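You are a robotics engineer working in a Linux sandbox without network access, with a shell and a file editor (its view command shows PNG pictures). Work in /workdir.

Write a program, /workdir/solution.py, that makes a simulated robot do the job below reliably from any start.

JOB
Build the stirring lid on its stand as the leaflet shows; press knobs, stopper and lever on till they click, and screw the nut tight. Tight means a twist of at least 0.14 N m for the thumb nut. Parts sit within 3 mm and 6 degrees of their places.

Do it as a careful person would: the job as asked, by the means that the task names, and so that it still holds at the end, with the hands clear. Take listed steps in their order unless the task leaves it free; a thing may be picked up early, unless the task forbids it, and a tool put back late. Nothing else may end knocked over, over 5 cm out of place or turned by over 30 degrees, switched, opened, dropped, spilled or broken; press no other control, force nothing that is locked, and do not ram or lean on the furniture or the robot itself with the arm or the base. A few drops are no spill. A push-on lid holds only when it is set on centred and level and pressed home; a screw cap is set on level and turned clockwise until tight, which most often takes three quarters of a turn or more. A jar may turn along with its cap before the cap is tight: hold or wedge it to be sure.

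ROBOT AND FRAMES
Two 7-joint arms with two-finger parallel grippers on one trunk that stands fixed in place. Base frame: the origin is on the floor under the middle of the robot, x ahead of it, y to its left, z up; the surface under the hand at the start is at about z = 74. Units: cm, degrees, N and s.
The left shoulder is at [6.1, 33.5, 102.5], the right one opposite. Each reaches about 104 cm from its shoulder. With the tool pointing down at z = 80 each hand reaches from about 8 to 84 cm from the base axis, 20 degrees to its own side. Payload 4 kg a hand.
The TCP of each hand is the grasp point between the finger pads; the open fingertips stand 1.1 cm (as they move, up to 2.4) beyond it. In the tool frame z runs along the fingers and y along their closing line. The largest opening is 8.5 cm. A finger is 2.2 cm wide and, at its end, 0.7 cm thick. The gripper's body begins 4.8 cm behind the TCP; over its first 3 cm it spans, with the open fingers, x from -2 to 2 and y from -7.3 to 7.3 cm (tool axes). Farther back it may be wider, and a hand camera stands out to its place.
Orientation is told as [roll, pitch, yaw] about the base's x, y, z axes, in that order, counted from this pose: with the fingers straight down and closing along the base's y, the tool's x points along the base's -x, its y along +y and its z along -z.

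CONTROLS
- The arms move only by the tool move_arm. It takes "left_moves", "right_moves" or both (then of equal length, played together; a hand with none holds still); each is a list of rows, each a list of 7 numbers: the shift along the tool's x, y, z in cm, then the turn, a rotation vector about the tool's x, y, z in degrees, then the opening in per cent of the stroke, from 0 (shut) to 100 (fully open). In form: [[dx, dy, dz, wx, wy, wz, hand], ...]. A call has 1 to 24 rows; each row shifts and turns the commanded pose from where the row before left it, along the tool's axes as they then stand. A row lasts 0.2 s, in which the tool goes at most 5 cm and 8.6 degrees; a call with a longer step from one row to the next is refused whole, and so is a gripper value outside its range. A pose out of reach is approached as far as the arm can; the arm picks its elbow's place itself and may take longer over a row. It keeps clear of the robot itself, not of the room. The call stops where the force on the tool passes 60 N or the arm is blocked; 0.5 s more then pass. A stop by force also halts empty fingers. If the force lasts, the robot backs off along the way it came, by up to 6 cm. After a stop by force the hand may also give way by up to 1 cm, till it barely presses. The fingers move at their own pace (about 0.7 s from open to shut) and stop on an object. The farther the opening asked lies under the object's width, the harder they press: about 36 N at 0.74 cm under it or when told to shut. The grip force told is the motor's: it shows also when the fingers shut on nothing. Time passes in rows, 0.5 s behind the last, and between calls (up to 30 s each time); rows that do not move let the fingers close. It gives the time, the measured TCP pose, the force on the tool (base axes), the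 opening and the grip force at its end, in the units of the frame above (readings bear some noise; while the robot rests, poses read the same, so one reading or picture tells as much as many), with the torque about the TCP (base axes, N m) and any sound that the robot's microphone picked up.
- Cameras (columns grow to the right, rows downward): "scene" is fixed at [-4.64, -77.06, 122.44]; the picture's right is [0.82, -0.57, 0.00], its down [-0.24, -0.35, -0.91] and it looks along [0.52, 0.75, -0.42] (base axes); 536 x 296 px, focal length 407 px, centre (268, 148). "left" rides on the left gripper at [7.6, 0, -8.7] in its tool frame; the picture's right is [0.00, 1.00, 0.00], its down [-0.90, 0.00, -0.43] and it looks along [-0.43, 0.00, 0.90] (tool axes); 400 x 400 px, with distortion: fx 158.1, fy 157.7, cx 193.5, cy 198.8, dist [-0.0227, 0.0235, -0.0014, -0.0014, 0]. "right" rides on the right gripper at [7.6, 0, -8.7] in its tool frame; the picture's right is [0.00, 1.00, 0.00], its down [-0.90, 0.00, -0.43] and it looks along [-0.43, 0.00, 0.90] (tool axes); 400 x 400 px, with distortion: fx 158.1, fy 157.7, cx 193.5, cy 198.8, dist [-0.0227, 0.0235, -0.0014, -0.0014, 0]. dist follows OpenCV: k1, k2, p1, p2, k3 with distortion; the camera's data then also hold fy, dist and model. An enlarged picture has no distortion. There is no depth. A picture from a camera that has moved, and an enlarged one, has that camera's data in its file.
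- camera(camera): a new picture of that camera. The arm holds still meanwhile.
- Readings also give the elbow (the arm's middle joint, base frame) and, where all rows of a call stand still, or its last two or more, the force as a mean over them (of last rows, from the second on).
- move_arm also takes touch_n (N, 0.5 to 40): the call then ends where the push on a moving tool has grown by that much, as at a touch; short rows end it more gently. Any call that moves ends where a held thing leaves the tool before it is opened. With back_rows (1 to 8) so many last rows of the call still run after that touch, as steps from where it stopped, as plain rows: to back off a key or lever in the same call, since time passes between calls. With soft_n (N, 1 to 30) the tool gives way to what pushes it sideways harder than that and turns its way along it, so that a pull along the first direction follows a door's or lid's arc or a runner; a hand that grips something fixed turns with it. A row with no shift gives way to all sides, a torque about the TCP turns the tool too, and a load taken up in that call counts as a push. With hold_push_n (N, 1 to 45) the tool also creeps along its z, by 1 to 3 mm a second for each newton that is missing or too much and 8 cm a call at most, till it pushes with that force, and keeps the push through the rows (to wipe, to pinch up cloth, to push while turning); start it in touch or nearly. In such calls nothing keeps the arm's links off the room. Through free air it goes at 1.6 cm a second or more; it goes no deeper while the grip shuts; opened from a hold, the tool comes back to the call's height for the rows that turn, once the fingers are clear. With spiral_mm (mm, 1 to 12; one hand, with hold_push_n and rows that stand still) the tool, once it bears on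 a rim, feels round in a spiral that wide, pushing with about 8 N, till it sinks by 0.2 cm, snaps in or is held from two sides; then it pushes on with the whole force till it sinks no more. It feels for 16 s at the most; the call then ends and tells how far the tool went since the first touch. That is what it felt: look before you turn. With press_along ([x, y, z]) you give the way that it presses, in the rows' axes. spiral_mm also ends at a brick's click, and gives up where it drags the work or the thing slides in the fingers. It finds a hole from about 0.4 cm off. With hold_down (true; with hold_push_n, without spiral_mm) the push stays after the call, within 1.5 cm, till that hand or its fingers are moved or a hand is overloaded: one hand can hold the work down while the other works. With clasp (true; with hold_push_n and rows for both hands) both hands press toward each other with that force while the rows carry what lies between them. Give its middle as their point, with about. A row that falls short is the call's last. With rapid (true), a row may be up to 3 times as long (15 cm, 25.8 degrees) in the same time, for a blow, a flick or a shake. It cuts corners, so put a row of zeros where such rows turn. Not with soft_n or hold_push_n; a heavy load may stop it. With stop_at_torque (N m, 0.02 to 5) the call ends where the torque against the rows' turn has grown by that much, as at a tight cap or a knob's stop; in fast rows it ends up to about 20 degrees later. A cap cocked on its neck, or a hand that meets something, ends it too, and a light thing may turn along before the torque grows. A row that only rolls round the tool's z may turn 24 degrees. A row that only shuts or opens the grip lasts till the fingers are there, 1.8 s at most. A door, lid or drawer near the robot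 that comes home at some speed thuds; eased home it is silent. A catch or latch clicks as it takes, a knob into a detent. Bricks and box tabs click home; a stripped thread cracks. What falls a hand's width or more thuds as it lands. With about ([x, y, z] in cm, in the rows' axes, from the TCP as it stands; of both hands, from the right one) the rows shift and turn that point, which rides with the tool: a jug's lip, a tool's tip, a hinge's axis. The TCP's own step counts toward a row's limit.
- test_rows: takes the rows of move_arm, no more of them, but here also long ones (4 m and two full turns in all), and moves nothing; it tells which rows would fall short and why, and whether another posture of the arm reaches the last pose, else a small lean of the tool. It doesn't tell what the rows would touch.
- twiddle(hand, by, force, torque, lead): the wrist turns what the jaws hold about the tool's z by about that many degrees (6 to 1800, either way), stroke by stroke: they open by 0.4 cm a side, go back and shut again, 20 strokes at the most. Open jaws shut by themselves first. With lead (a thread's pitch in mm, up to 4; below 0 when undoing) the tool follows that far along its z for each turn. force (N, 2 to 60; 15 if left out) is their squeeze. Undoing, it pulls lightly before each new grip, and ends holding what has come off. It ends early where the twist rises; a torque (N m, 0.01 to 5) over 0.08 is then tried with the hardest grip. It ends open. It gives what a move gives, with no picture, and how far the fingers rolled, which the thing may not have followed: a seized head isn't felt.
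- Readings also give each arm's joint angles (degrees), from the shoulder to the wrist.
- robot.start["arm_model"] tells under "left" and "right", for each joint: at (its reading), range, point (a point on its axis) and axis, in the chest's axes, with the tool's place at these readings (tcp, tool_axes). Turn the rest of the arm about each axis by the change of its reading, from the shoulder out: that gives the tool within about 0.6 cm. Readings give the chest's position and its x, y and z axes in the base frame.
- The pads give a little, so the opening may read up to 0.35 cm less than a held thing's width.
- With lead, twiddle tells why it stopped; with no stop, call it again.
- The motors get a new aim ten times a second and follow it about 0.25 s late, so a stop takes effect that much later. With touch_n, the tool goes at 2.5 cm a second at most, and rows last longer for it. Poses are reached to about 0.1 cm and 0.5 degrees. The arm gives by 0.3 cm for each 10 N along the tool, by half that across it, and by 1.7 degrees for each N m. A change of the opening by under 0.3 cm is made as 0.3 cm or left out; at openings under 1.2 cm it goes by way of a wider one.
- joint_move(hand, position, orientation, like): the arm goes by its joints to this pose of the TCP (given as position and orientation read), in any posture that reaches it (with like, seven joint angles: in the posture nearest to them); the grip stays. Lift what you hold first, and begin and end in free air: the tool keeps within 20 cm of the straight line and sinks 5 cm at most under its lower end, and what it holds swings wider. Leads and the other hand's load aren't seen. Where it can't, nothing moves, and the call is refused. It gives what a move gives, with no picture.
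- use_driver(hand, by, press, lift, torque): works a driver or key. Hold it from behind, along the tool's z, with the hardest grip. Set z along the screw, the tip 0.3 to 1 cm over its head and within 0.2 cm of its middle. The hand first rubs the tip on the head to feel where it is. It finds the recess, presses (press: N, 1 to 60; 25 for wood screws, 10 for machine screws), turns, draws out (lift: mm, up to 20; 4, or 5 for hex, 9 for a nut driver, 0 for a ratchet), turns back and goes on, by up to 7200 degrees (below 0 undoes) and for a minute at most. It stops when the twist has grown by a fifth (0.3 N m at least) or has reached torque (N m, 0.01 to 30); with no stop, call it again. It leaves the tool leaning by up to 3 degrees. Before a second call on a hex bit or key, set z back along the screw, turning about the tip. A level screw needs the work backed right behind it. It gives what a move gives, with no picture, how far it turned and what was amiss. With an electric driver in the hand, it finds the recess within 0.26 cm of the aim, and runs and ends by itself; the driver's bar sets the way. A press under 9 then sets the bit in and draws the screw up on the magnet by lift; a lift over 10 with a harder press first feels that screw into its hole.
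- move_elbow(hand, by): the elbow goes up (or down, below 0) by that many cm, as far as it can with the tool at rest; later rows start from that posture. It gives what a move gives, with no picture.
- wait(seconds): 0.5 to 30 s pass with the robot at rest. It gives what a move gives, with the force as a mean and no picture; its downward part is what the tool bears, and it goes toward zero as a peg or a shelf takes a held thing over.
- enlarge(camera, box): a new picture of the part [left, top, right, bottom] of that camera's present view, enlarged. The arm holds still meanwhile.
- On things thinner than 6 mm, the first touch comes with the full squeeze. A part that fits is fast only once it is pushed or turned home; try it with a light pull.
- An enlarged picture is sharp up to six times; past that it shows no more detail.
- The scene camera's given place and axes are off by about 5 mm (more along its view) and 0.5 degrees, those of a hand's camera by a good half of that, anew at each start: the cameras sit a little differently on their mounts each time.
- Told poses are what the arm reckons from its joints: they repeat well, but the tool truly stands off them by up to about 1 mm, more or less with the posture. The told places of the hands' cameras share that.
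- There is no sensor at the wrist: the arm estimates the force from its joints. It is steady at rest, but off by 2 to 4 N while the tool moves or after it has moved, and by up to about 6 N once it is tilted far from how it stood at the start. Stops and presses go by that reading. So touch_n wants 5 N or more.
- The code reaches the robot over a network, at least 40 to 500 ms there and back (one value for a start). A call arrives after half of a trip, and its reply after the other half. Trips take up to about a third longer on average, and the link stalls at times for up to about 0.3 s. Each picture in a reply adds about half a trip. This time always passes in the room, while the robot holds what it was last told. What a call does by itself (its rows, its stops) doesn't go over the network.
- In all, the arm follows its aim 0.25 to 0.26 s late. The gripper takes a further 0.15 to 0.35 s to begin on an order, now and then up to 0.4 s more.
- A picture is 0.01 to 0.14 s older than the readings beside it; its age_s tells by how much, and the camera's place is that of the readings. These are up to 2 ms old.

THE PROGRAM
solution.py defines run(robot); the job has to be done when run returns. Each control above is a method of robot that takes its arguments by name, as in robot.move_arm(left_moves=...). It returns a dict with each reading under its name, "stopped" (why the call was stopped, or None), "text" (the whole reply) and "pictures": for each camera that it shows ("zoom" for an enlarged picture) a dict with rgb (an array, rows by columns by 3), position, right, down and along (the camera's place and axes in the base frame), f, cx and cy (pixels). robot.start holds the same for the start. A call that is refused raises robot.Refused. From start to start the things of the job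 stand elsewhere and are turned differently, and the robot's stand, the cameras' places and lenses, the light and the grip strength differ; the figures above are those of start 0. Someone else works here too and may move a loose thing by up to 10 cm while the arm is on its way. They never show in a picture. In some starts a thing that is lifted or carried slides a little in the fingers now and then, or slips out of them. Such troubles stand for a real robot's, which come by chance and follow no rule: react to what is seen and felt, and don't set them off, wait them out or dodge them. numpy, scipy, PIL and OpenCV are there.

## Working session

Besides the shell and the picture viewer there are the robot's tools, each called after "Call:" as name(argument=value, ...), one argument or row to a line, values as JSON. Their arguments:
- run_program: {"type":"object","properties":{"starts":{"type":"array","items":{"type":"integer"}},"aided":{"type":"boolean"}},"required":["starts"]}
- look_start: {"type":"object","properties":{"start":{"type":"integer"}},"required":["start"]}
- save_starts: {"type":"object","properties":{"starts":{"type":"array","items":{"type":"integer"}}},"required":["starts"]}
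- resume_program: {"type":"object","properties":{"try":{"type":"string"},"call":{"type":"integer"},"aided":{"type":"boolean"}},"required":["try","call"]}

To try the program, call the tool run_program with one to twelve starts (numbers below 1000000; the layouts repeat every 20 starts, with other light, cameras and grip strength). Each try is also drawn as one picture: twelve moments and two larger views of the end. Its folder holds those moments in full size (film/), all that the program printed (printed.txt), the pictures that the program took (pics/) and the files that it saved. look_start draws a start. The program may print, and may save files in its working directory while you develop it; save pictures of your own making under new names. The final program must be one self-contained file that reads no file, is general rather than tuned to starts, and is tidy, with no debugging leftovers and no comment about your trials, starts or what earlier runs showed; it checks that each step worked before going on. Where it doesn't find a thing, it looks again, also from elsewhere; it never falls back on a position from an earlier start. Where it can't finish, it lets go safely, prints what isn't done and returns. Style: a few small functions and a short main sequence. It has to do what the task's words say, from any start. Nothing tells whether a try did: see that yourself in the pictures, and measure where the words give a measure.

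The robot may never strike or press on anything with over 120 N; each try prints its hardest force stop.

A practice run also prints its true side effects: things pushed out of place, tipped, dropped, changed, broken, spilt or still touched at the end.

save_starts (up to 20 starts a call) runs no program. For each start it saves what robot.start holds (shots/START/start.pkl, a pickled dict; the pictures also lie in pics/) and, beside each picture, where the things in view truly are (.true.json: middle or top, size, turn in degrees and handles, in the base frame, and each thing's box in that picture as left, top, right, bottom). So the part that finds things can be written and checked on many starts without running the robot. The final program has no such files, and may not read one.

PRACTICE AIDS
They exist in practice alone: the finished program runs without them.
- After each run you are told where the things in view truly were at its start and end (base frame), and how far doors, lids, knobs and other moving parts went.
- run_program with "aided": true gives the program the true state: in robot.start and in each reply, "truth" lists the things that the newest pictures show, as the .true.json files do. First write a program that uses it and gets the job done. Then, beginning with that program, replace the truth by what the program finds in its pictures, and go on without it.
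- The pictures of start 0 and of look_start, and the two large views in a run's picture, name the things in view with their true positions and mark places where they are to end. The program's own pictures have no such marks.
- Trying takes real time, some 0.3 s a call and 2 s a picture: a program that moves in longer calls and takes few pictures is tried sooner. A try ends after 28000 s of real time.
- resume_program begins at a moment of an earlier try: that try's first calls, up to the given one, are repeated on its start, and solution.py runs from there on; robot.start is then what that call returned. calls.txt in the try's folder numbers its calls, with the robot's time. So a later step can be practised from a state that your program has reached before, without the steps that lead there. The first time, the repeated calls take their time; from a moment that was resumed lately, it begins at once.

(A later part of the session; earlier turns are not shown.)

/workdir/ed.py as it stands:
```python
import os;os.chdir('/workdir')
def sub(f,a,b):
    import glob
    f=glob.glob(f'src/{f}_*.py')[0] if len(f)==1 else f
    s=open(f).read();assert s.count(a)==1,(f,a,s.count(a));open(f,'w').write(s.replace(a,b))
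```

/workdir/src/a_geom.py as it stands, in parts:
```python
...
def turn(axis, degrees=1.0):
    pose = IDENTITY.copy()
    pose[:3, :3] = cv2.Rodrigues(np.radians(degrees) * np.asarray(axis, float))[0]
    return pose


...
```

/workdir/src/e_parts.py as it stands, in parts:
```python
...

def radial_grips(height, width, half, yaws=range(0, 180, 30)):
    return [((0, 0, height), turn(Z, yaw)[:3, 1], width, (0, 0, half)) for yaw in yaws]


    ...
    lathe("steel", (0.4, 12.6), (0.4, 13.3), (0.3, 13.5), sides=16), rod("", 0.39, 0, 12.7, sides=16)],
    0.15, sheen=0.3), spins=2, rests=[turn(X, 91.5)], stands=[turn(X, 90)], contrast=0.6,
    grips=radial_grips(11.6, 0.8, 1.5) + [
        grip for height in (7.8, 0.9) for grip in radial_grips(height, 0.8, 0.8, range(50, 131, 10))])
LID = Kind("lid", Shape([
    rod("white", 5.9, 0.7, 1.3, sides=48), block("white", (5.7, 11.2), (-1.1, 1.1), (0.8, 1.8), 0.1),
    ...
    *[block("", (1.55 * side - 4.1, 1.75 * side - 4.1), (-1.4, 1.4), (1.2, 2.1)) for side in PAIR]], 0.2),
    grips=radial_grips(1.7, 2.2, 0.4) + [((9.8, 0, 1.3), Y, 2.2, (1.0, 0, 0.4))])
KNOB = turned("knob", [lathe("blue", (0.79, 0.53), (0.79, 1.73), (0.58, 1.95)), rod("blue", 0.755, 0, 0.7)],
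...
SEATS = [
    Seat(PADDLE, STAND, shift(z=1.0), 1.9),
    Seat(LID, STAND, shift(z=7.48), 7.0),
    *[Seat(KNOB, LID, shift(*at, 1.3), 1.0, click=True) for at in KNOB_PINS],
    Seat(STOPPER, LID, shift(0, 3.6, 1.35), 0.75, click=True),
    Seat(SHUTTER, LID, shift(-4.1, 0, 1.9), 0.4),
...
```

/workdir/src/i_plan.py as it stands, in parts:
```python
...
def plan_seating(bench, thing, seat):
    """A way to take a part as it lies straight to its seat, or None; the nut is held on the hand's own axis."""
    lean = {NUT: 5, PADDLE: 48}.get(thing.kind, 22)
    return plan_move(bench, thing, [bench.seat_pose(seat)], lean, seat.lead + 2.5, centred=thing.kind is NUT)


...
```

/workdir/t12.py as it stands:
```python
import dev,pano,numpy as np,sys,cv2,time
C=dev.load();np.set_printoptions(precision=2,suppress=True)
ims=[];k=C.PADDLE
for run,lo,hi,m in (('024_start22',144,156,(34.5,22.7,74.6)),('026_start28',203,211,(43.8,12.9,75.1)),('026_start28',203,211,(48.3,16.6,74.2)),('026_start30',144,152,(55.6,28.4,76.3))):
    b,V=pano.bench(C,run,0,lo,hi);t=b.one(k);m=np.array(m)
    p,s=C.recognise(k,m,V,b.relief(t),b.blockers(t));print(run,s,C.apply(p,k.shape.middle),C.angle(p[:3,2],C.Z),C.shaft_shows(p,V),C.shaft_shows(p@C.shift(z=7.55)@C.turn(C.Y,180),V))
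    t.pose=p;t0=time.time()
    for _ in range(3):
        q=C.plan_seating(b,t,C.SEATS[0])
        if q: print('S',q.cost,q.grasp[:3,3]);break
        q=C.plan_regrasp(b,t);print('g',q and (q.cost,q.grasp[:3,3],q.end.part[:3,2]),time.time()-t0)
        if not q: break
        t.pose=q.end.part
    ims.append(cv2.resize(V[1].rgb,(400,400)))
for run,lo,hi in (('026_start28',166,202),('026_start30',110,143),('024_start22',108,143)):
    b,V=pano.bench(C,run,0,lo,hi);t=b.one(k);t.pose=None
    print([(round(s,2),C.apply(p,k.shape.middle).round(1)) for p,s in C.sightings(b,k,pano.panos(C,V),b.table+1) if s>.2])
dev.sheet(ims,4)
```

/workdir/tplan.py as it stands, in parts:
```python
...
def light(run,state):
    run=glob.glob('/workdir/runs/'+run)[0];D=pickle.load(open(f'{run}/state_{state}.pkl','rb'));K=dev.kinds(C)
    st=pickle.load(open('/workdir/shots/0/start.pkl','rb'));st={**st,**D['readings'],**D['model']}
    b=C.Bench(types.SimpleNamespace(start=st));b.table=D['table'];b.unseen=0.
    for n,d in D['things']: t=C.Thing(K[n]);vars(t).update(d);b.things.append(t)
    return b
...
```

```bash
cd /workdir && python - <<'EOF'
from ed import sub
s=open('src/e_parts.py').read()
a=s.index("    0.15, sheen=0.3), spins=2");b=s.index('LID = Kind')
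s=s[:a]+'''    0.15, sheen=0.3), spins=2, contrast=0.6,
    rests=[turn(X, 91.5)], stands=[turn(X, 90) @ turn(Z, roll) for roll in (0, 20, -20)],
    grips=radial_grips([11.6], 0.8, 1.5) + radial_grips([7.8, 0.9], 0.8, 0.8, range(50, 131, 10)))
'''+s[b:]
s=s.replace('''def radial_grips(height, width, half, yaws=range(0, 180, 30)):
    return [((0, 0, height), turn(Z, yaw)[:3, 1], width, (0, 0, half)) for yaw in yaws]''','''def radial_grips(heights, width, half, yaws=range(0, 180, 30)):
    return [((0, 0, height), turn(Z, yaw)[:3, 1], width, (0, 0, half)) for height in heights for yaw in yaws]''').replace('radial_grips(1.7,','radial_grips([1.7],')
open('src/e_parts.py','w').write(s)
EOF
python t12.py; timeout 300 python tplan.py 022 0 10; python - <<'EOF'
import tplan,time
C=tplan.C
for r in ('022_start14','022_start3','026_start29'):
    b=tplan.light(r,0);t0=time.time();p=C.plan_seating(b,b.one(C.PADDLE),C.SEATS[0]);print(p.cost,p.grasp[:3,3],time.time()-t0)
EOF
```

```text
024_start22 0.5359789133071899 [34.5  22.62 74.66] 88.60082658214405 1.0 0.3754593
g (np.float64(2.1355358270785727), array([ 0.  ,  2.05, 11.75]), array([-0.97, -0.26,  0.  ])) 1.7748286724090576
S 6.295818134395486 [-0.   -1.71 13.67]
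026_start28 0.5448465347290039 [43.78 12.9  75.31] 79.2058267540248 1.0 0.44674814
S 5.027243657131925 [-0.   -1.26 12.89]
026_start28 0.5429301261901855 [43.78 12.9  75.31] 79.20536134917577 1.0 0.44677544
S 5.027361447476687 [-0.   -1.26 12.89]
026_start30 0.7209702134132385 [55.56 28.38 76.13] 108.98215011119137 1.0 0.0
g (np.float64(2.8673725602654043), array([ 0.71, -1.95,  7.24]), array([-1.,  0.,  0.])) 4.807616233825684
S 5.841946325221103 [ 0.32 -0.87  9.4 ]
[(np.float64(0.71), array([43.8, 12.8, 75. ]))]
[(np.float64(0.75), array([55.5, 28.4, 76.2])), (np.float64(0.75), array([55.5, 28.4, 76.2])), (np.float64(0.4), array([64.2, 11.5, 74.8])), (np.float64(0.47), array([35.5, 31.5, 75.7]))]
[(np.float64(0.62), array([34.5, 22.7, 74.5]))]
paddle 0 t91 gS gS gS gS gS gS gS gS gS gS 28s
0.23195360908526003 [ 0.   0.  12.5] 1.144193410873413
0.3403138189272707 [-0.  -0.  12.5] 0.6837368011474609
0.1658822298433679 [-0.  -0.  12.5] 0.4344494342803955
```

```bash
cd /workdir && cat cfg.py && wc -l src/*.py && cat dev_run.py && ls
```

```text
RESUME=None
UNTIL=16
TAGS='survey find_fixture find_leaflet take_stock search examine close_on take check_hold let_go set_down insert sight_base travel glance put_away straighten push_home plan_rough locate fetch screw_down unscrew confirm fasten restock recover'.split()
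DROPS=[0,0,0,1,1,2]
DROP_SEATS=set(range(16))-{3,4}
  104 src/a_geom.py
  130 src/b_shape.py
  237 src/c_view.py
  189 src/d_arm.py
  202 src/e_parts.py
  109 src/f_find.py
  157 src/g_move.py
  245 src/h_survey.py
  165 src/i_plan.py
  360 src/j_work.py
 1898 total
"""dev harness: traces, state snapshots; config in cfg.py (RESUME=(run, seat index), UNTIL)"""
import dev,numpy as np,os,pickle,time,functools,traceback,cfg
C=dev.load();np.set_printoptions(precision=2,suppress=True,linewidth=200)
K=dev.kinds(C);SH={id(k.shape):n for n,k in K.items()};TN={getattr(C,v).name:k for k,v in dev.NAMES.items()}
def ps(T,shape=None):
    m=T[:3,3] if shape is None else C.apply(T,shape.middle)
    return '%s t%.1f y%.1f'%(m,C.angle(T[:3,2],C.Z),C.heading(T[:3,0]))
def desc(p):
    if not p: return None
    a,b=p.start.part@p.grasp,p.end.part@p.grasp
    return '%s %.1f w%.1f pick(%.1f tilt %.0f yaw %.0f o%.1f) place(%.1f tilt %.0f yaw %.0f o%.1f) end tilt %.0f'%(p.arm.side[0],p.cost,p.width,p.start.cost,C.angle(a[:3,2],-C.Z),C.heading(-a[:3,0]),p.start.opening,p.end.cost,C.angle(b[:3,2],-C.Z),C.heading(-b[:3,0]),p.end.opening,C.angle(p.end.part[:3,2],C.Z))
def save(b,r,name):
    D=dict(n=r.n,table=b.table,readings={k:v for k,v in b.arms[0].readings.items() if k.startswith(('left_','right_'))},model={k:r.start[k] for k in('arm_model','chest position')},
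      arms=[{k:v for k,v in vars(a).items() if k in('opening','mount','skew','balance','shunned')} for a in b.arms],things=[(t.kind.name,{k:v for k,v in vars(t).items() if k not in('kind','shape')}) for t in b.things])
    pickle.dump(D,open(f'state_{name}.pkl','wb'));print('STATE',name,'call',r.n,'cpu %.0f'%time.process_time(),file=r.log,flush=True)
def restore(r,path):
    D=pickle.load(open(path,'rb'));r.start={**r.start,**D['readings'],**D['model']};r.last.update(r.start);b=C.Bench(r);r.n=D['n'];b.table=D['table'];b.unseen=0.
    for a,d in zip(b.arms,D['arms']): vars(a).update(d)
    for n,d in D['things']: t=C.Thing(K[n]);vars(t).update(d);b.things.append(t)
    return b
FITS=[];C.ALWAYS=getattr(cfg,'ALWAYS',False)
def trace(r):
    stack=[];init=C.View.__init__
    def vinit(v,*a): init(v,*a);v.n=r.n
    C.View.__init__=vinit
    def true(name,m):
        T=[t for t in r.last.get('truth') or [] if t['name']==TN.get(name)]
        if not T: return ''
        t=min(T,key=lambda t:np.linalg.norm(t['centre']-m));return 'ERR %s true t%d y%d'%(m-t['centre'],t['tilt'],t['yaw'])
    def wrap(name,show=None):
        f=getattr(C,name,None)
        if f is None: return
        def g(*a,**k):
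            stack.append(name);old=r.tag
            if not show: r.tag=name
            try: out=f(*a,**k)
            except C.Trouble as e:
                if not getattr(e,'told',0): print('   TROUBLE',name,e,file=r.log,flush=True);e.told=1
                raise
            finally: stack.pop();r.tag=old
            if show:
                s=show(out,*a,**k)
                if s is not None: print('  ',name,s,file=r.log,flush=True)
            return out
        setattr(C,name,g)
    def sfit(out,shape,pose,views,*a,**k):
        if {'recognise','find_fixture','find_leaflet','take_stock','refit','restock','seen_in_hand'}&set(stack) or stack[-1:]==['straighten']: return None
        n=SH.get(id(shape),'?');m=C.apply(out[0],shape.middle)
        FITS.append(dict(name=n,stack=list(stack),pose=pose,views=[v.n for v in views],args=a,reach=k.get('reach'),out=out,blockers=[(SH[id(s)],p) for s,p in k.get('blockers',())],truth=[t for t in r.last.get('truth') or [] if t['name']==TN.get(n)]))
        if k.get('reach')==.1: return 'stay %.2f'%out[1]
        return '%s %.2f %s moved %s %s'%(n,out[1],ps(out[0],shape),m-C.apply(pose,shape.middle),true(n,m))
    def shand(out,kind,pose,view):
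        m=C.apply(out,kind.shape.middle);n=kind.name
        FITS.append(dict(name=n,stack=['check_hold'],pose=pose,views=[view.n],reach=.1,out=(out,0),truth=[t for t in r.last.get('truth') or [] if t['name']==TN.get(n)]))
        return '%s %s moved %s %s'%(n,ps(out,kind.shape),m-C.apply(pose,kind.shape.middle),true(n,m))
    wrap('seen_in_hand',shand);wrap('fit',sfit);wrap('refit',sfit)
    wrap('recognise',lambda out,kind,*a,**k:None if out[1]<.25 and 'survey' in stack else '%s %.2f %s %s'%(kind.name,out[1],ps(out[0],kind.shape),true(kind.name,C.apply(out[0],kind.shape.middle))))
    wrap('plan_move',lambda out,*a,**k:desc(out));wrap('fit_mount',lambda out,*a,**k:'%.2f'%out);wrap('lower',lambda out,*a,**k:'%.2f'%out);wrap('hole_shows',lambda out,*a,**k:'%.2f'%out)
    for n in cfg.TAGS: wrap(n)
    call=C.Arm.call;was={}
    def g(a,name,**k):
        out=call(a,name,**k)
        if not a.held or name=='twiddle': was.pop(a.side,None)
        elif out.get('truth'):
            m=C.apply(a.pose@a.hold,a.held.shape.middle);T=[t for t in out['truth'] if t['name']==TN[a.held.kind.name]]
            if not T: return out
            t=min(T,key=lambda t:np.linalg.norm(t['centre']-m));p=C.apply(C.inverse(a.pose),t['centre']);tilt=t['tilt']-C.angle((a.pose@a.hold)[:3,2],C.Z)
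            q=was.setdefault(a.side,(p,tilt))
            if np.linalg.norm(p-q[0])>.2 or abs(tilt-q[1])>3.5:
                print('   SLIDE',a.held.kind.name,'tool',p-q[0],'world',a.pose[:3,:3]@(p-q[0]),'tilt %.0f true t%d y%d w%.2f'%(tilt-q[1],t['tilt'],t['yaw'],a.width),file=r.log,flush=True);was[a.side]=(p,tilt)
        return out
    C.Arm.call=g
def droptest(r):
    """practice only: opens the fingers once for each part, to try the recovery"""
    rng=np.random.default_rng(int(r.start['pictures']['scene']['rgb'].sum()));S=dict(k=None);call=C.Arm.call
    def g(a,name,**k):
        out=call(a,name,**k)
        if S['k'] is not None and a.held and name in('move_arm','joint_move') and r.tag in('take','travel','insert') and not k.get('touch_n'):
            S['k']-=1
            over=np.linalg.norm((C.apply(a.pose@a.hold,a.held.shape.middle)-S['seat'])[:2])<2
            if S['k']<0 and (not over or rng.random()<.12):
                S['k']=None;was=a.opening;print('   DROP',a.held.kind.name,r.tag,C.apply(a.pose@a.hold,a.held.shape.middle),file=r.log)
                a.grip(a.width+1.0);a.grip(0 if was==0 else was);raise C.Trouble('it was dropped for the test')
        return out
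    C.Arm.call=g
    def arm(i,b):
        S['seat']=C.apply(b.seat_pose(C.SEATS[i]),C.SEATS[i].kind.shape.middle)
        S['k']=int(rng.choice(cfg.DROPS)) if i in cfg.DROP_SEATS else None
    return arm
def run(robot):
    r=dev.Tap(robot);trace(r);arm=droptest(r) if getattr(cfg,'DROPS',None) else None
    install=C.install;first=cfg.RESUME[1] if cfg.RESUME else 0
    class Done(Exception): pass
    def inst(b,seat):
        i=[s is seat for s in C.SEATS].index(True)
        if i<first: return
        save(b,r,i)
        if i>=cfg.UNTIL: raise Done
        print('=====',i,seat.kind.name,file=r.log)
        if arm: arm(i,b)
        try: install(b,seat)
        except C.Trouble as e:
            print('FAILED',i,e);print('   TROUBLE FAILED',e,file=r.log)
            if not arm or i<2: raise
            t=next(t for t in b.all(seat.kind) if not t.fitted);t.fitted=True
    C.install=inst;straighten=C.straighten
    C.straighten=lambda b,k:straighten(b,k) if not(k is C.LEVER and first>9 and not b.one(C.NUT).fitted) else None
    if arm: C.print=lambda *a:None
    try:
        if cfg.RESUME: b=restore(r,'/workdir/runs/%s/state_%d.pkl'%cfg.RESUME)
        else: b=C.Bench(r);C.survey(b)
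        if getattr(cfg,'EXP',None): return cfg.EXP(C,b,r)
        try: C.build(b);save(b,r,16)
        except Done: pass
        for a in b.arms: C.park(b,a)
    except C.Trouble as e: print('trouble',e)
    except Exception: print(traceback.format_exc()[-600:])
    finally: r.save();pickle.dump(FITS,open('fits.pkl','wb'));print('cpu %.0f'%time.process_time(),file=r.log)
__pycache__
bak
bhold.py
boards.pkl
bsurvey.py
cal.py
cfg.py
col.py
col2.py
collect.py
collect2.py
conf.py
dev.py
dev_run.py
e1.py
ed.py
ev.py
hole.py
hole2.py
hole3.py
lib0.py
lidm.py
meas.py
mkpanos.py
mounts.pkl
pan
pano.py
pics
pics.py
runs
shots
show.py
solution.py
src
start0
stats.py
stitch.py
t1.py
t10.py
t11.py
t12.py
t13.py
t14.py
t15.py
t2.py
t3.py
t4.py
t5.py
t6.py
t7.py
t8.py
t9.py
tex.py
tplan.py
truths.py
v
wrist.py
```

```bash
cd /workdir && cat src/a_geom.py src/b_shape.py src/c_view.py src/d_arm.py
```

```text
"""Builds the stirring lid on its stand, step by step as the leaflet shows.

Every part is found in the hand cameras by matching its shape, is stood upright where need be, is
measured again in the fingers, is set in its place by feel, and is looked at once more when let go.
Lengths are in cm, angles in degrees, and poses are 4 x 4 matrices in the base frame.
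"""
import collections
import contextlib
import functools
import itertools

import cv2
import numpy as np
from scipy.spatial.transform import Rotation

X, Y, Z = np.eye(3)
IDENTITY = np.eye(4)


class Trouble(Exception):
    """A step did not work as it should."""


class Refusal(Trouble):
    """The robot would not do what it was asked."""


# ------------------------------------------------------------------------------------------ poses

def shift(x=0.0, y=0.0, z=0.0):
    return placed(IDENTITY, (x, y, z))


def turn(axis, degrees=1.0):
    pose = IDENTITY.copy()
    pose[:3, :3] = cv2.Rodrigues(np.radians(degrees) * np.asarray(axis, float))[0]
    return pose


def frame(x, y, z, origin):
    pose = np.eye(4)
    pose[:3] = np.column_stack([x, y, z, origin])
    return pose


def inverse(pose):
    back = pose.T.copy()
    back[:3, 3], back[3, :3] = -pose[:3, 3] @ pose[:3, :3], 0
    return back


def apply(pose, points):
    return np.asarray(points, float) @ pose[:3, :3].T + pose[:3, 3]


def placed(pose, origin):
    """The same orientation at another place."""
    pose = pose.copy()
    pose[:3, 3] = origin
    return pose


def about(point, rotation):
    """The motion that turns things about a point."""
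    return shift(*point) @ rotation @ shift(*-point)


def unit(vector):
    return vector / np.maximum(np.linalg.norm(vector, axis=-1, keepdims=True), 1e-12)


def angle(a, b):
    return np.degrees(np.arccos(np.clip(unit(a) @ unit(b), -1, 1)))


def swing(a, b):
    """The least turn that takes direction a to direction b."""
    axis = np.cross(a, b)
    if np.linalg.norm(axis) < 1e-9:
        axis = np.cross(a, [0.3, 0.5, 0.8])
    return turn(unit(axis), angle(a, b))


def difference(a, b):
    """Shift and rotation vector from pose a to pose b, in the axes of a."""
    step = inverse(a) @ b
    return np.r_[step[:3, 3], Rotation.from_matrix(step[:3, :3]).as_rotvec(degrees=True)]


def stepped(pose, step):
    return pose @ placed(turn(step[3:]), step[:3])


def distance(a, b):
    return np.linalg.norm(a[:3, 3] - b[:3, 3])


def heading(vector):
    return np.degrees(np.arctan2(vector[1], vector[0]))


def wrapped(degrees, period=360.0):
    return (degrees + period / 2) % period - period / 2


# ----------------------------------------------------------------------------------------- shapes

class Piece:
    """A convex solid of one colour, lofted through counter-clockwise rings from the bottom up."""

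    def __init__(self, colour, rings):
        self.colour, self.rings = colour, np.asarray(rings, float)
        self.corners = self.rings.reshape(-1, 3)
        around, upward = np.roll(self.rings, -1, axis=1) - self.rings, np.diff(self.rings, axis=0)
        sides = unit(np.cross(around[:-1] + around[1:], upward))
        cap = np.broadcast_to(unit(np.cross(around[0, 0], around[0, 1])), sides[:1].shape)
        faces = np.concatenate([-cap, sides, cap])
        normals = np.vstack([-cap[0, :1], sides.reshape(-1, 3), cap[0, :1]])
        anchors = np.vstack([self.rings[0, :1], self.rings[:-1].reshape(-1, 3), self.rings[-1, :1]])
        self.planes = np.column_stack([normals, (normals * anchors).sum(axis=1)])
        level = np.concatenate([self.rings, around, faces[:-1], faces[1:]], axis=2)
        rising = np.concatenate([self.rings[:-1], upward, np.roll(sides, 1, axis=1), sides], axis=2)
        self.edges = np.concatenate([level, rising]).reshape(-1, 4, 3)

    def holds(self, points, margin=0.0):
        return (points @ self.planes[:, :3].T < self.planes[:, 3] + margin).all(axis=-1)

    def moved(self, pose):
        return Piece(self.colour, apply(pose, self.rings))


def lathe(colour, *profile, at=(0, 0), sides=32):
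    """A solid of revolution through (radius, height) pairs."""
    around = np.linspace(0, 2 * np.pi, sides, endpoint=False)
    return Piece(colour, [np.column_stack([at[0] + radius * np.cos(around), at[1] + radius * np.sin(around),
                                           np.full(sides, height)]) for radius, height in profile])


def rod(colour, radius, bottom, top, at=(0, 0), sides=32):
    return lathe(colour, (radius, bottom), (radius, top), at=at, sides=sides)


def prism(colour, outline, bottom, top):
    return Piece(colour, [[(*corner, height) for corner in outline] for height in (bottom, top)])


def block(colour, xs, ys, zs, bevel=0.0):
    (left, right), (near, far), (bottom, top) = sorted(xs), sorted(ys), zs
    levels = [(bevel, bottom), *([(0, bottom + bevel), (0, top - bevel)] if bevel else []), (bevel, top)]
    return Piece(colour, [[(left + cut, near + cut, z), (right - cut, near + cut, z),
                           (right - cut, far - cut, z), (left + cut, far - cut, z)] for cut, z in levels])


def beam(colour, start, end, width, bottom, top):
    start, end = np.array(start, float), np.array(end, float)
    across = unit(end - start)[::-1] * [-1, 1] * width / 2
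    return prism(colour, [start - across, end - across, end + across, start + across], bottom, top)


def hoop(colour, inner, outer, bottom, top, sides=24):
    rays = [np.array([np.cos(a), np.sin(a)]) for a in np.linspace(0, 2 * np.pi, sides + 1)]
    return [prism(colour, [inner * a, outer * a, outer * b, inner * b], bottom, top) for a, b in zip(rays, rays[1:])]


class Shape:
    """A rigid thing made of convex pieces, with points spread along the edges of the coloured ones.

    The first piece is the plainest patch of colour; `patch` leads from the middle to it. `creases` says whether
    edges within one colour show, and `sheen` how squarely a shiny face must be seen to show its own colour.
    """

    def __init__(self, pieces, spacing=0.15, creases=True, sheen=0.0):
        self.pieces, self.creases, self.sheen = pieces, creases, sheen
        self.corners = np.vstack([piece.corners for piece in pieces])
        self.middle = (self.corners.min(axis=0) + self.corners.max(axis=0)) / 2
        self.patch = pieces[0].corners.mean(axis=0) - self.middle
        self.radius = np.linalg.norm(self.corners - self.middle, axis=1).max()
        self.planes = np.vstack([piece.planes for piece in pieces])
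        self.first_plane = np.cumsum([0] + [len(piece.planes) for piece in pieces[:-1]])
        self.first_corner = np.cumsum([0] + [len(piece.corners) for piece in pieces[:-1]])
        self.colours = np.array([piece.colour for piece in pieces])
        edges = np.vstack([piece.edges for piece in pieces])
        counts = np.maximum(np.round(np.linalg.norm(edges[:, 1], axis=1) / spacing), 1).astype(int)
        colours = np.repeat(np.repeat(self.colours, [len(piece.edges) for piece in pieces]), counts)
        along = np.concatenate([(np.arange(count) + 0.5) / count for count in counts])
        edges = np.repeat(edges, counts, axis=0)
        self.skin = edges[:, 0] + along[:, None] * edges[:, 1]
        self.points, self.point_colours, edges = (values[colours != ""] for values in (self.skin, colours, edges))
        self.tangents, self.faces = unit(edges[:, 1]), edges[:, 2:]
        self.sharp = (self.faces[:, 0] * self.faces[:, 1]).sum(axis=1) < 0.6

    def entries(self, eye, points):
        """How far toward each point a ray from the eye enters each piece (1 is at the point)."""
        rate = (points - eye) @ self.planes[:, :3].T
        with np.errstate(divide="ignore", invalid="ignore"):
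            cross = (self.planes[:, 3] - self.planes[:, :3] @ eye) / rate
        enter = np.maximum.reduceat(np.where(rate < 0, cross, 0), self.first_plane, axis=1)
        leave = np.minimum.reduceat(np.where(rate >= 0, cross, np.inf), self.first_plane, axis=1)
        return np.where(leave > enter, enter, np.inf)

    def outline(self, eye):
        """The edge points seen from the eye, the way out across each, and whether it bounds or creases a colour."""
        sight = unit(self.points - eye)
        facing = -(self.faces * sight[:, None]).sum(axis=2)
        shown = facing > self.sheen * self.sharp[:, None]
        index = np.flatnonzero((shown[:, 0] != shown[:, 1]) | (shown[:, 0] & self.sharp & (facing.min(axis=1) > 0.1)))
        facing, shown, faces = facing[index], shown[index], self.faces[index]
        folded = facing.min(axis=1) > 0
        outward = unit(np.cross(sight[index], self.tangents[index]))
        averted = faces[np.arange(len(index)), facing.argmin(axis=1)]
        outward[(outward * averted).sum(axis=1) < 0] *= -1
        entries = self.entries(eye, self.points[index] + 0.04 * np.where(folded[:, None], faces.sum(axis=1), outward))
        gap = (entries.min(axis=1) - 1) * np.linalg.norm(self.points[index] - eye, axis=1)
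        on_itself = np.isfinite(gap) & ~folded & (self.colours[entries.argmin(axis=1)] == self.point_colours[index])
        bounds, creases = ~shown.all(axis=1) & ~on_itself, (folded | on_itself) & self.creases
        clear = (gap > 0.25 * ~folded) & (bounds | creases)
        return index[clear], outward[clear], bounds[clear], creases[clear]


def fingertip(width):
    """How far the fingertips stand beyond the TCP at an opening."""
    return np.sqrt(5.715 ** 2 - (width / 2 - 0.55) ** 2) - 3.266


@functools.cache
def fingers(width):
    """The fingers in the tool frame: two pads with rounded ends, each with a wider part behind it."""
    arc = np.radians(np.arange(0, 91, 18))
    corner = np.column_stack([0.6 + 0.5 * np.cos(arc), 0.5 * np.sin(arc) - 0.5])
    pad = prism("dark", [(1.1, -3.75), *corner, *corner[::-1] * [-1, 1], (-1.1, -3.75)], -0.65, 0)
    back = Piece("", [block("", (-1.1, 1.1), (-5.0, -0.9), (-1.4, 0)).rings[0],
                      block("", (-0.75, 0.75), (-5.0, -0.3), (-0.65, 0)).rings[0]])
    sides = [turn(Z, yaw) @ shift(0, width / 2, fingertip(width)) @ turn(X, 90) for yaw in (0, 180)]
    return Shape([piece.moved(side) for side in sides for piece in (pad, back)], 0.1, creases=False)

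# ----------------------------------------------------------------------------------------- seeing

def ramp(value, none, full):
    return np.clip((value - none) / (full - none), 0, 1)


def disc(size):
    return cv2.getStructuringElement(cv2.MORPH_ELLIPSE, (size, size))


def tint(name, red, blue, light, glare):
    """How much pixels look like a colour, from log(red / green), log(blue / green), relative brightness and glare."""
    warmth = red - blue
    if name == "blue":
        return ramp(-warmth, 0.35, 0.7)
    if name == "green":
        return ramp(-red, 0.1, 0.35) * ramp(-blue, 0.0, 0.2)
    if name == "red":
        return ramp(red + blue, 0.15, 0.5) * ramp(red, 0.3, 0.55)
    if name == "orange":
        return ramp(warmth, 0.65, 0.9) * ramp(red + blue / 3, 0.0, 0.1) * ramp(-blue - red / 2, 0.0, 0.15)
    if name in ("yellow", "brass", "gold coil"):
        return np.maximum(ramp(-blue - 1.6 * red, 0.05, 0.25) * ramp(red, -0.15, -0.05), glare * (name == "brass"))
    if name == "wood":
        return ramp(warmth, 0.35, 0.6)
    if name in ("white", "steel", "steel coil"):
        return ramp(abs(warmth) - 0.1 * (name == "steel"), 0.3, 0.1) * ramp(light, -1.0, 0.1)
    if name == "slate":
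        return ramp(warmth, 0.1, -0.1) * ramp(light, 0.5, 0.2)
    return ramp(warmth, 0.3, 0.05) * ramp(light, 0.1, -0.3)


class View:
    """A picture with the place of its camera."""

    def __init__(self, picture, arm):
        self.rgb = picture["rgb"]
        self.smooth = cv2.GaussianBlur(self.rgb.astype(np.float32), (0, 0), 0.8)
        self.arm, self.told_tool, self.width = arm, arm.told, arm.width
        self.told = frame(picture["right"], picture["down"], picture["along"], picture["position"])
        self.focal = picture["f"]
        self.centre = np.array([picture["cx"], picture["cy"]])
        self.tints = {}

    @property
    def camera(self):
        return self.told @ self.arm.mount

    @property
    def tool(self):
        return self.told_tool @ self.arm.skew

    def project(self, points):
        seen = apply(inverse(self.camera), points)
        return self.centre + self.focal * seen[..., :2] / np.maximum(seen[..., 2:], 1e-3)

    def scale(self, point):
        """Pixels to a cm at a point."""
        return self.focal / max(apply(inverse(self.camera), point)[2], 1.0)

    def ray(self, pixel):
        return self.camera[:3, :3] @ unit(np.r_[pixel - self.centre, self.focal])

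    def shows(self, points, blockers=(), through_fingers=False):
        """Which points are in the picture, hidden neither by the fingers nor by the blockers."""
        pixels = self.project(points)
        shown = ((pixels > 4) & (pixels < np.array(self.rgb.shape[1::-1]) - 5)).all(axis=-1)
        eye = self.camera[:3, 3]
        rays = unit(points - eye)
        for shape, pose in [*blockers] + [(fingers(self.width), self.tool)] * (not through_fingers):
            near = shown & (np.linalg.norm(np.cross(rays, apply(pose, shape.middle) - eye), axis=1) < shape.radius)
            if near.any():
                back = inverse(pose)
                shown[near] = shape.entries(apply(back, eye), apply(back, points[near])).min(axis=1) > 0.998
        return shown

    def likeness(self, colour):
        """A map of how much each pixel looks like a colour; the last few maps are kept."""
        if colour not in self.tints:
            self.tints = dict(list(self.tints.items())[-2:])
            red, green, blue = cv2.split(cv2.log(self.smooth * np.float32(self.arm.balance) + 6))
            light = (red + green + blue) / 3
            found = tint(colour, red - green, blue - green, light - np.median(light[::4, ::4]),
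                         ramp(self.smooth[..., 1], 235, 250))
            if colour.endswith("coil"):
                found = cv2.morphologyEx(found, cv2.MORPH_CLOSE, disc(2 * int(self.focal / 120) + 3))
            self.tints[colour] = cv2.GaussianBlur(found, (0, 0), 0.8)
        return self.tints[colour]


def sample(image, pixels):
    return cv2.remap(image, pixels.astype(np.float32), None, cv2.INTER_LINEAR, borderMode=cv2.BORDER_REPLICATE)


def shades(view, points):
    """The logarithm of the brightness at a grid of points."""
    return np.log(sample(view.smooth, view.project(points)).sum(axis=2) + 10)


def drawn_outline(shape, pose, view, blockers):
    """The outline as a picture should show it: edge points, pixels, outward normals, and which bound or crease."""
    index, outward, bounds, creases = shape.outline(apply(inverse(pose), view.camera[:3, 3]))
    keep = view.shows(apply(pose, shape.points[index]), blockers, shape is fingers(view.width))
    index, outward = index[keep], outward[keep]
    pixels, ahead, beside = (view.project(apply(pose, shape.points[index] + 0.01 * way))
< truncated lines 341-372 >
...best = np.arange(len(index)), (score[:, 1:-1] * peaks).argmax(axis=1) + 1
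    before, peak, after = (slope[rows, best + side] for side in (-1, 0, 1))
    offset = steps[3:-3][best] + np.clip(0.5 * (before - after) / np.minimum(before - 2 * peak + after, -1e-6), -1, 1)
    strength = ramp(drop[rows, best], 0.05, 0.4) * ramp(peak, 2, 8) * peaks[rows, best - 1]
    return shape.points[index], pixels + offset[:, None] * normals, normals, strength


def settle(misses, weights, tolerances, step, spread):
    """Robust least squares: the step that brings the misses to nothing, held near zero within the spread."""
    for _ in range(4):
        now = misses(step)
        slopes = np.column_stack([(misses(step + 0.01 * way) - now) / 0.01 for way in np.eye(len(step))])
        trust = weights / (1 + (now / tolerances) ** 2) ** 2
        normal = slopes.T @ (trust[:, None] * slopes) + np.diag(spread ** -2.0)
        step = step - np.linalg.solve(normal, slopes.T @ (trust * now) + step / spread ** 2)
    return step


def adjust(sightings, place, spread, reach, blockers=(), step=None):
    """Finds the step for which place(step) lays each (shape, view) on the edges seen, and the share that agrees."""
    step = np.zeros(len(spread)) if step is None else step
    scales = [view.scale(apply(pose, shape.middle)) for (shape, view), pose in zip(sightings, place(step))]

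    def misses(step):
        return np.concatenate([((view.project(apply(pose, points)) - pixels) * normals).sum(axis=1)
                               for (_, view), pose, (points, pixels, normals, _) in zip(sightings, place(step), edges)])

    for span in (reach, reach * 0.6, reach * 0.35, 0.1, 0.06):
        edges = [find_edges(shape, pose, view, span, blockers) for (shape, view), pose in zip(sightings, place(step))]
        counts = [len(edge[3]) for edge in edges]
        if sum(counts) < 8:
            return step, 0.0
        strength = np.concatenate([edge[3] for edge in edges])
        tolerances = np.maximum(0.6 * span * np.repeat(scales, counts), 1.0)
        weights = strength * 60 / np.maximum(np.repeat(counts, counts), 40)
        step = settle(misses, weights, tolerances, step, np.array(spread))
    return step, float(np.mean(strength * (abs(misses(step)) < 1.5 * tolerances)))


# How far a fit may move a thing: along x, y and z, and about them.
FREE = (1.0, 1.0, 1.0, 15.0, 15.0, 15.0)
LEVEL = (1.0, 1.0, 1.0, 0.01, 0.01, 15.0)
SLIDING = (1.0, 1.0, 0.001, 0.01, 0.01, 15.0)


def fit(shape, pose, views, spread=FREE, pivot=None, reach=0.4, blockers=()):
    """Moves a shape, within a spread in a pivot's axes, onto the pictures; gives the pose and the share that agrees."""
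    pivot = shift(*apply(pose, shape.middle)) if pivot is None else pivot
    local = inverse(pivot) @ pose

    def place(step):
        """The arm's own errors let each picture stand off a little by itself."""
        pose = stepped(pivot, step[:6]) @ local
        return [shift(*view.told[:3, :2] @ own) @ pose for view, own in zip(views, step[6:].reshape(-1, 2))]

    play = [0.05 if len(views) > 1 else 0.001] * 2 * len(views)
    step, share = adjust([(shape, view) for view in views], place, [*spread, *play], reach, blockers)
    return stepped(pivot, step[:6]) @ local, share


def refit(shape, pose, views, spread, pivot=None, blockers=()):
    """Fits a shape close to where it should be, unless a place farther off agrees clearly better."""
    near, far = (fit(shape, pose, views, spread, pivot, reach, blockers) for reach in (0.12, 0.4))
    return far if far[1] > near[1] + 0.15 else near


def stencil(shape, pose, eye, density, half):
    """Weights that add up how a colour fills a shape's silhouette, less how it fills the rim round it."""
    middle, rays = apply(pose, shape.middle), apply(pose, shape.corners) - eye
    shadow = (eye + rays * (middle[2] - eye[2]) / rays[:, 2:] - middle)[:, :2]
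    corners = (16 * (half + density * shadow)).astype(np.int32)
    mask = np.zeros((2 * half + 1,) * 2, np.uint8)
    for piece, pixels in zip(shape.pieces, np.split(corners, shape.first_corner[1:])):
        if piece.colour == shape.colours[0]:
            cv2.fillConvexPoly(mask, cv2.convexHull(pixels), 1, cv2.LINE_8, 4)
    band = cv2.dilate(mask, disc(2 * max(int(0.3 * density), 2) + 1)) - mask
    return (mask / max(mask.sum(), 1) - band / max(band.sum(), 1)).astype(np.float32)


def match(shape, turns, middle, views, slack):
    """Slides a shape's silhouettes over the pictures, laid flat at its height; gives (score, pose) pairs, best first."""
    span = 1.3 * shape.radius + 0.5
    density = min(40 / span, 16)
    half, room = int(span * density), int(slack * density)
    ticks = np.arange(-half - room, half + room + 1) / density
    ground = middle + np.stack(np.meshgrid(ticks, ticks, 0), axis=-1)[:, :, 0]
    flat = [(view.camera[:3, 3], sample(view.likeness(shape.colours[0]), view.project(ground))) for view in views]
    found = []
    for pose in turns:
        pose = placed(pose, middle - pose[:3, :3] @ shape.middle)
        normal, pull, total = 0.001 * np.eye(3), 0.001 * middle, 0.0
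        for eye, like in flat:
            scores = cv2.matchTemplate(like, stencil(shape, pose, eye, density, half), cv2.TM_CCORR)
            _, score, _, spot = cv2.minMaxLoc(scores)
            ray = unit(ground[spot[1] + half, spot[0] + half] - eye)
            across = np.eye(3) - np.outer(ray, ray)
            normal, pull, total = normal + across, pull + across @ eye, total + score
        found.append((total / len(views), shift(*(np.linalg.solve(normal, pull) - middle)) @ pose))
    return sorted(found, key=lambda pair: -pair[0])


# ------------------------------------------------------------------------------------------- arms

STROKE = 8.5
DOWN = np.diag([-1.0, 1.0, -1.0, 1.0])
CAMERA = frame(Y, [-0.9026, 0, -0.4304], [-0.4304, 0, 0.9026], [7.6, 0, -8.7])


class Kinematics:
    """Postures of a seven-joint arm, from the robot's own model of it."""

    def __init__(self, model, chest, outward):
        self.points = np.array(model["point"]) + chest
        self.axes = np.array(model["axis"])
        self.at = np.array(model["at"])
        self.range = np.array(model["range"])
        self.tool = frame(*model["tool_axes"], np.array(model["tcp"]) + chest)
        self.outward = outward
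        straight = self.links(np.zeros(7))
        axes = np.array([link[:3, :3] @ axis for link, axis in zip(straight, self.axes)])
        self.signs = np.sign(np.where(np.arange(7) % 2, axes[:, 1], axes[:, 2]))
        self.straight_tool = (straight[-1] @ self.tool)[:3, :3]
        self.shoulder = np.r_[self.points[0, :2], self.points[1, 2]]
        ends = [self.shoulder, self.points[3], self.points[5], self.tool[:3, 3]]
        self.lengths = np.linalg.norm(np.diff(ends, axis=0), axis=1)

    def links(self, joints):
        turns = map(turn, unit(self.axes), joints - self.at)
        return list(itertools.accumulate(map(about, self.points, turns), np.matmul))

    def pose(self, joints):
        return self.links(joints)[-1] @ self.tool

    def follow(self, joints, tool):
        """The posture that an arm comes to when it goes from some joint angles straight to a pose."""
        for _ in range(4):
            now = self.pose(joints)
            rates = np.column_stack([difference(now, self.pose(joints + way)) for way in np.eye(7)])
            joints = joints + np.linalg.lstsq(rates, difference(now, tool), rcond=0.01)[0]
        return joints

    def postures(self, tool):
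        """The elbow-up postures that reach a pose, and how awkward each is."""
        upper, fore, hand = self.lengths
        wrist = tool[:3, 3] - hand * tool[:3, 2]
        span = np.linalg.norm(wrist - self.shoulder)
        crowded = np.linalg.norm(wrist - [self.shoulder * [1, -1, 1], [-3, 0, 112]], axis=1).min() < 15
        if crowded or not (1.0 + abs(upper - fore) < span < upper + fore - 1.5 and -25 < wrist[1] * self.outward < 52):
            return np.zeros((0, 7)), np.zeros(0)
        along = unit(wrist - self.shoulder)
        side = unit(np.cross(Z, along))
        foot = (span ** 2 + upper ** 2 - fore ** 2) / (2 * span)
        swivel = np.arange(-30.0, 51.0, 5.0)
        out = (np.outer(np.cos(np.radians(swivel)), np.cross(along, side))
               + np.outer(np.sin(np.radians(swivel)), side * self.outward))
        elbow = foot * along + np.sqrt(upper ** 2 - foot ** 2) * out
        z = unit(elbow)
        y = unit(np.cross(z, span * along - elbow))
        arm = np.stack([np.cross(y, z), y, z], axis=2)
        bend = angle(elbow[0], span * along - elbow[0])
        hand = (arm @ turn(Y, bend)[:3, :3]).transpose(0, 2, 1) @ tool[:3, :3] @ self.straight_tool.T
        joints = self.signs * np.column_stack([euler_zyz(arm), np.full(len(z), bend), euler_zyz(hand)])
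        room = np.minimum(joints - self.range[:, 0], self.range[:, 1] - joints)
        room = np.column_stack([room + [0, 0, 0, 3, 0, 0, 0], abs(joints[:, 5]) - 8])
        cost = (np.clip(1 - room / 25, 0, None) ** 2).sum(axis=1) * 3 + ((swivel - 5) / 40) ** 2
        sideways = (self.shoulder + elbow)[:, 1] * self.outward
        good = (room.min(axis=1) > 7) & (sideways < 50) & (sideways > -8)
        return joints[good], cost[good]


def euler_zyz(turns):
    return np.degrees(np.column_stack([np.arctan2(turns[:, 1, 2], turns[:, 0, 2]),
                                       np.arccos(np.clip(turns[:, 2, 2], -1, 1)),
                                       np.arctan2(turns[:, 2, 1], -turns[:, 2, 0])]))


class Arm:
    """One arm with its gripper and its camera.

    `mount`, `skew` and `balance` correct the camera's told place, the hand's told axes and the colours.
    `held` is the thing in the fingers and `hold` its pose in the tool frame; `shunned` are poses that did not work.
    """

    def __init__(self, robot, side, readings):
        self.robot, self.side, self.readings = robot, side, readings
        self.outward = 1 if side == "left" else -1
        self.kinematics = Kinematics(robot.start["arm_model"][side], robot.start["chest position"], self.outward)
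        self.opening = STROKE
        self.mount, self.skew, self.balance = IDENTITY, IDENTITY, np.ones(3)
        self.held, self.hold, self.gripped = None, None, 0.0
        self.clicks, self.shunned = 0, []

    def reading(self, name):
        return np.array(self.readings[f"{self.side}_{name}"])

    @property
    def told(self):
        tool = np.eye(4)
        tool[:3, :3] = Rotation.from_euler("xyz", self.reading("orientation"), degrees=True).as_matrix()
        return placed(tool @ DOWN, self.reading("position"))

    @property
    def pose(self):
        return self.told @ self.skew

    @property
    def width(self):
        return float(self.reading("gripper_width"))

    def call(self, name, **arguments):
        """Uses one of the robot's controls, and takes note of the readings, of clicks and of a slip."""
        try:
            reply = getattr(self.robot, name)(**arguments)
        except self.robot.Refused as refusal:
            raise Refusal(f"the robot refused a move: {refusal}") from None
        self.readings.update(reply)
        self.clicks += "snap" in reply["text"]
        if self.held and "left the tool" in (reply["stopped"] or ""):
            raise Trouble(f"the {self.held.kind.name} slipped in the fingers")
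        return reply

    def lost_hold(self):
        return self.width < self.gripped - 0.5 or self.reading("grasp_force") < 0.5

    def release(self):
        """Notes that the part in the fingers stays where it now is."""
        if self.held:
            self.held.pose, self.held = self.pose @ self.hold, None

    def rows(self, steps, **options):
        """Plays steps of the tool; gives the last reply."""
        rows = [[*map(float, step), 100 * self.opening / STROKE] for step in steps]
        for first in range(0, len(rows), 24):
            reply = self.call("move_arm", **{f"{self.side}_moves": rows[first:first + 24]}, **options)
            if reply["stopped"]:
                break
        return reply

    def move(self, *goals, pace=4.0, **options):
        """Goes in straight lines, at most `pace` cm a row, and comes to rest at each goal."""
        steps, now = [], self.told
        for goal in goals:
            start, whole = now, difference(now, goal @ inverse(self.skew))
            count = int(max(np.linalg.norm(whole[:3]) / pace, np.linalg.norm(whole[3:]) / 8.0)) + 1
            for done in range(1, count + 1):
                after = stepped(start, whole * done / count)
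                steps.append(difference(now, after))
                now = after
            steps.append(np.zeros(6))
        return self.rows(steps, **options)

    def grip(self, opening):
        self.opening = float(np.clip(opening, 0, STROKE))
        return self.rows([np.zeros(6)])

    def posture(self, tool):
        """The best posture for a pose and its cost, or None if the pose is out of reach or shunned."""
        joints, cost = self.kinematics.postures(tool)
        failed = any(distance(tool, pose) < 4 and abs(tool - pose)[:3, :3].max() < 0.3 for pose in self.shunned)
        if failed or not len(joints):
            return None
        cost = cost + (((joints - self.reading("joint angles")) / 200) ** 2).sum(axis=1)
        return joints[cost.argmin()], cost.min()

    def swing_to(self, tool, joints):
        angles = Rotation.from_matrix((tool @ DOWN)[:3, :3]).as_euler("xyz", degrees=True)
        return self.call("joint_move", hand=self.side, position=tool[:3, 3].tolist(),
                         orientation=angles.tolist(), like=joints.tolist())

    def look(self, point, radius):
        """An enlarged picture of what lies within the radius of a point."""
        seen = apply(inverse(self.told @ CAMERA @ self.mount), point)
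        slope = seen[:2] / seen[2]
        half = np.clip(158 * radius / seen[2] * np.sqrt(1 + slope @ slope), 33, 199)
        middle = np.clip([193.5, 198.8] + 158 * slope, half, 400 - half)
        return View(self.picture(*(middle - half), *(middle + half)), self)

    def panorama(self):
        """One sharp picture of all that lies ahead of the fingers, put together from enlarged ones."""
        whole, focal, centre = np.zeros((800, 1160, 3), np.uint8), 495.0, np.array([580.0, 600.0])
        for left, top in itertools.product((0, 128, 256), (0, 128)):
            tile = self.picture(left, top, left + 136, top + 136)
            zoom = focal / tile["f"]
            onto = np.column_stack([zoom * np.eye(2), centre - zoom * np.array([tile["cx"], tile["cy"]])])
            cv2.warpAffine(tile["rgb"], onto, whole.shape[1::-1], whole, borderMode=cv2.BORDER_TRANSPARENT)
        return View({**tile, "rgb": whole, "f": focal, "cx": centre[0], "cy": centre[1]}, self)

    def picture(self, *box):
        return self.call("enlarge", camera=self.side, box=[int(round(edge)) for edge in box])["pictures"]["zoom"]
```

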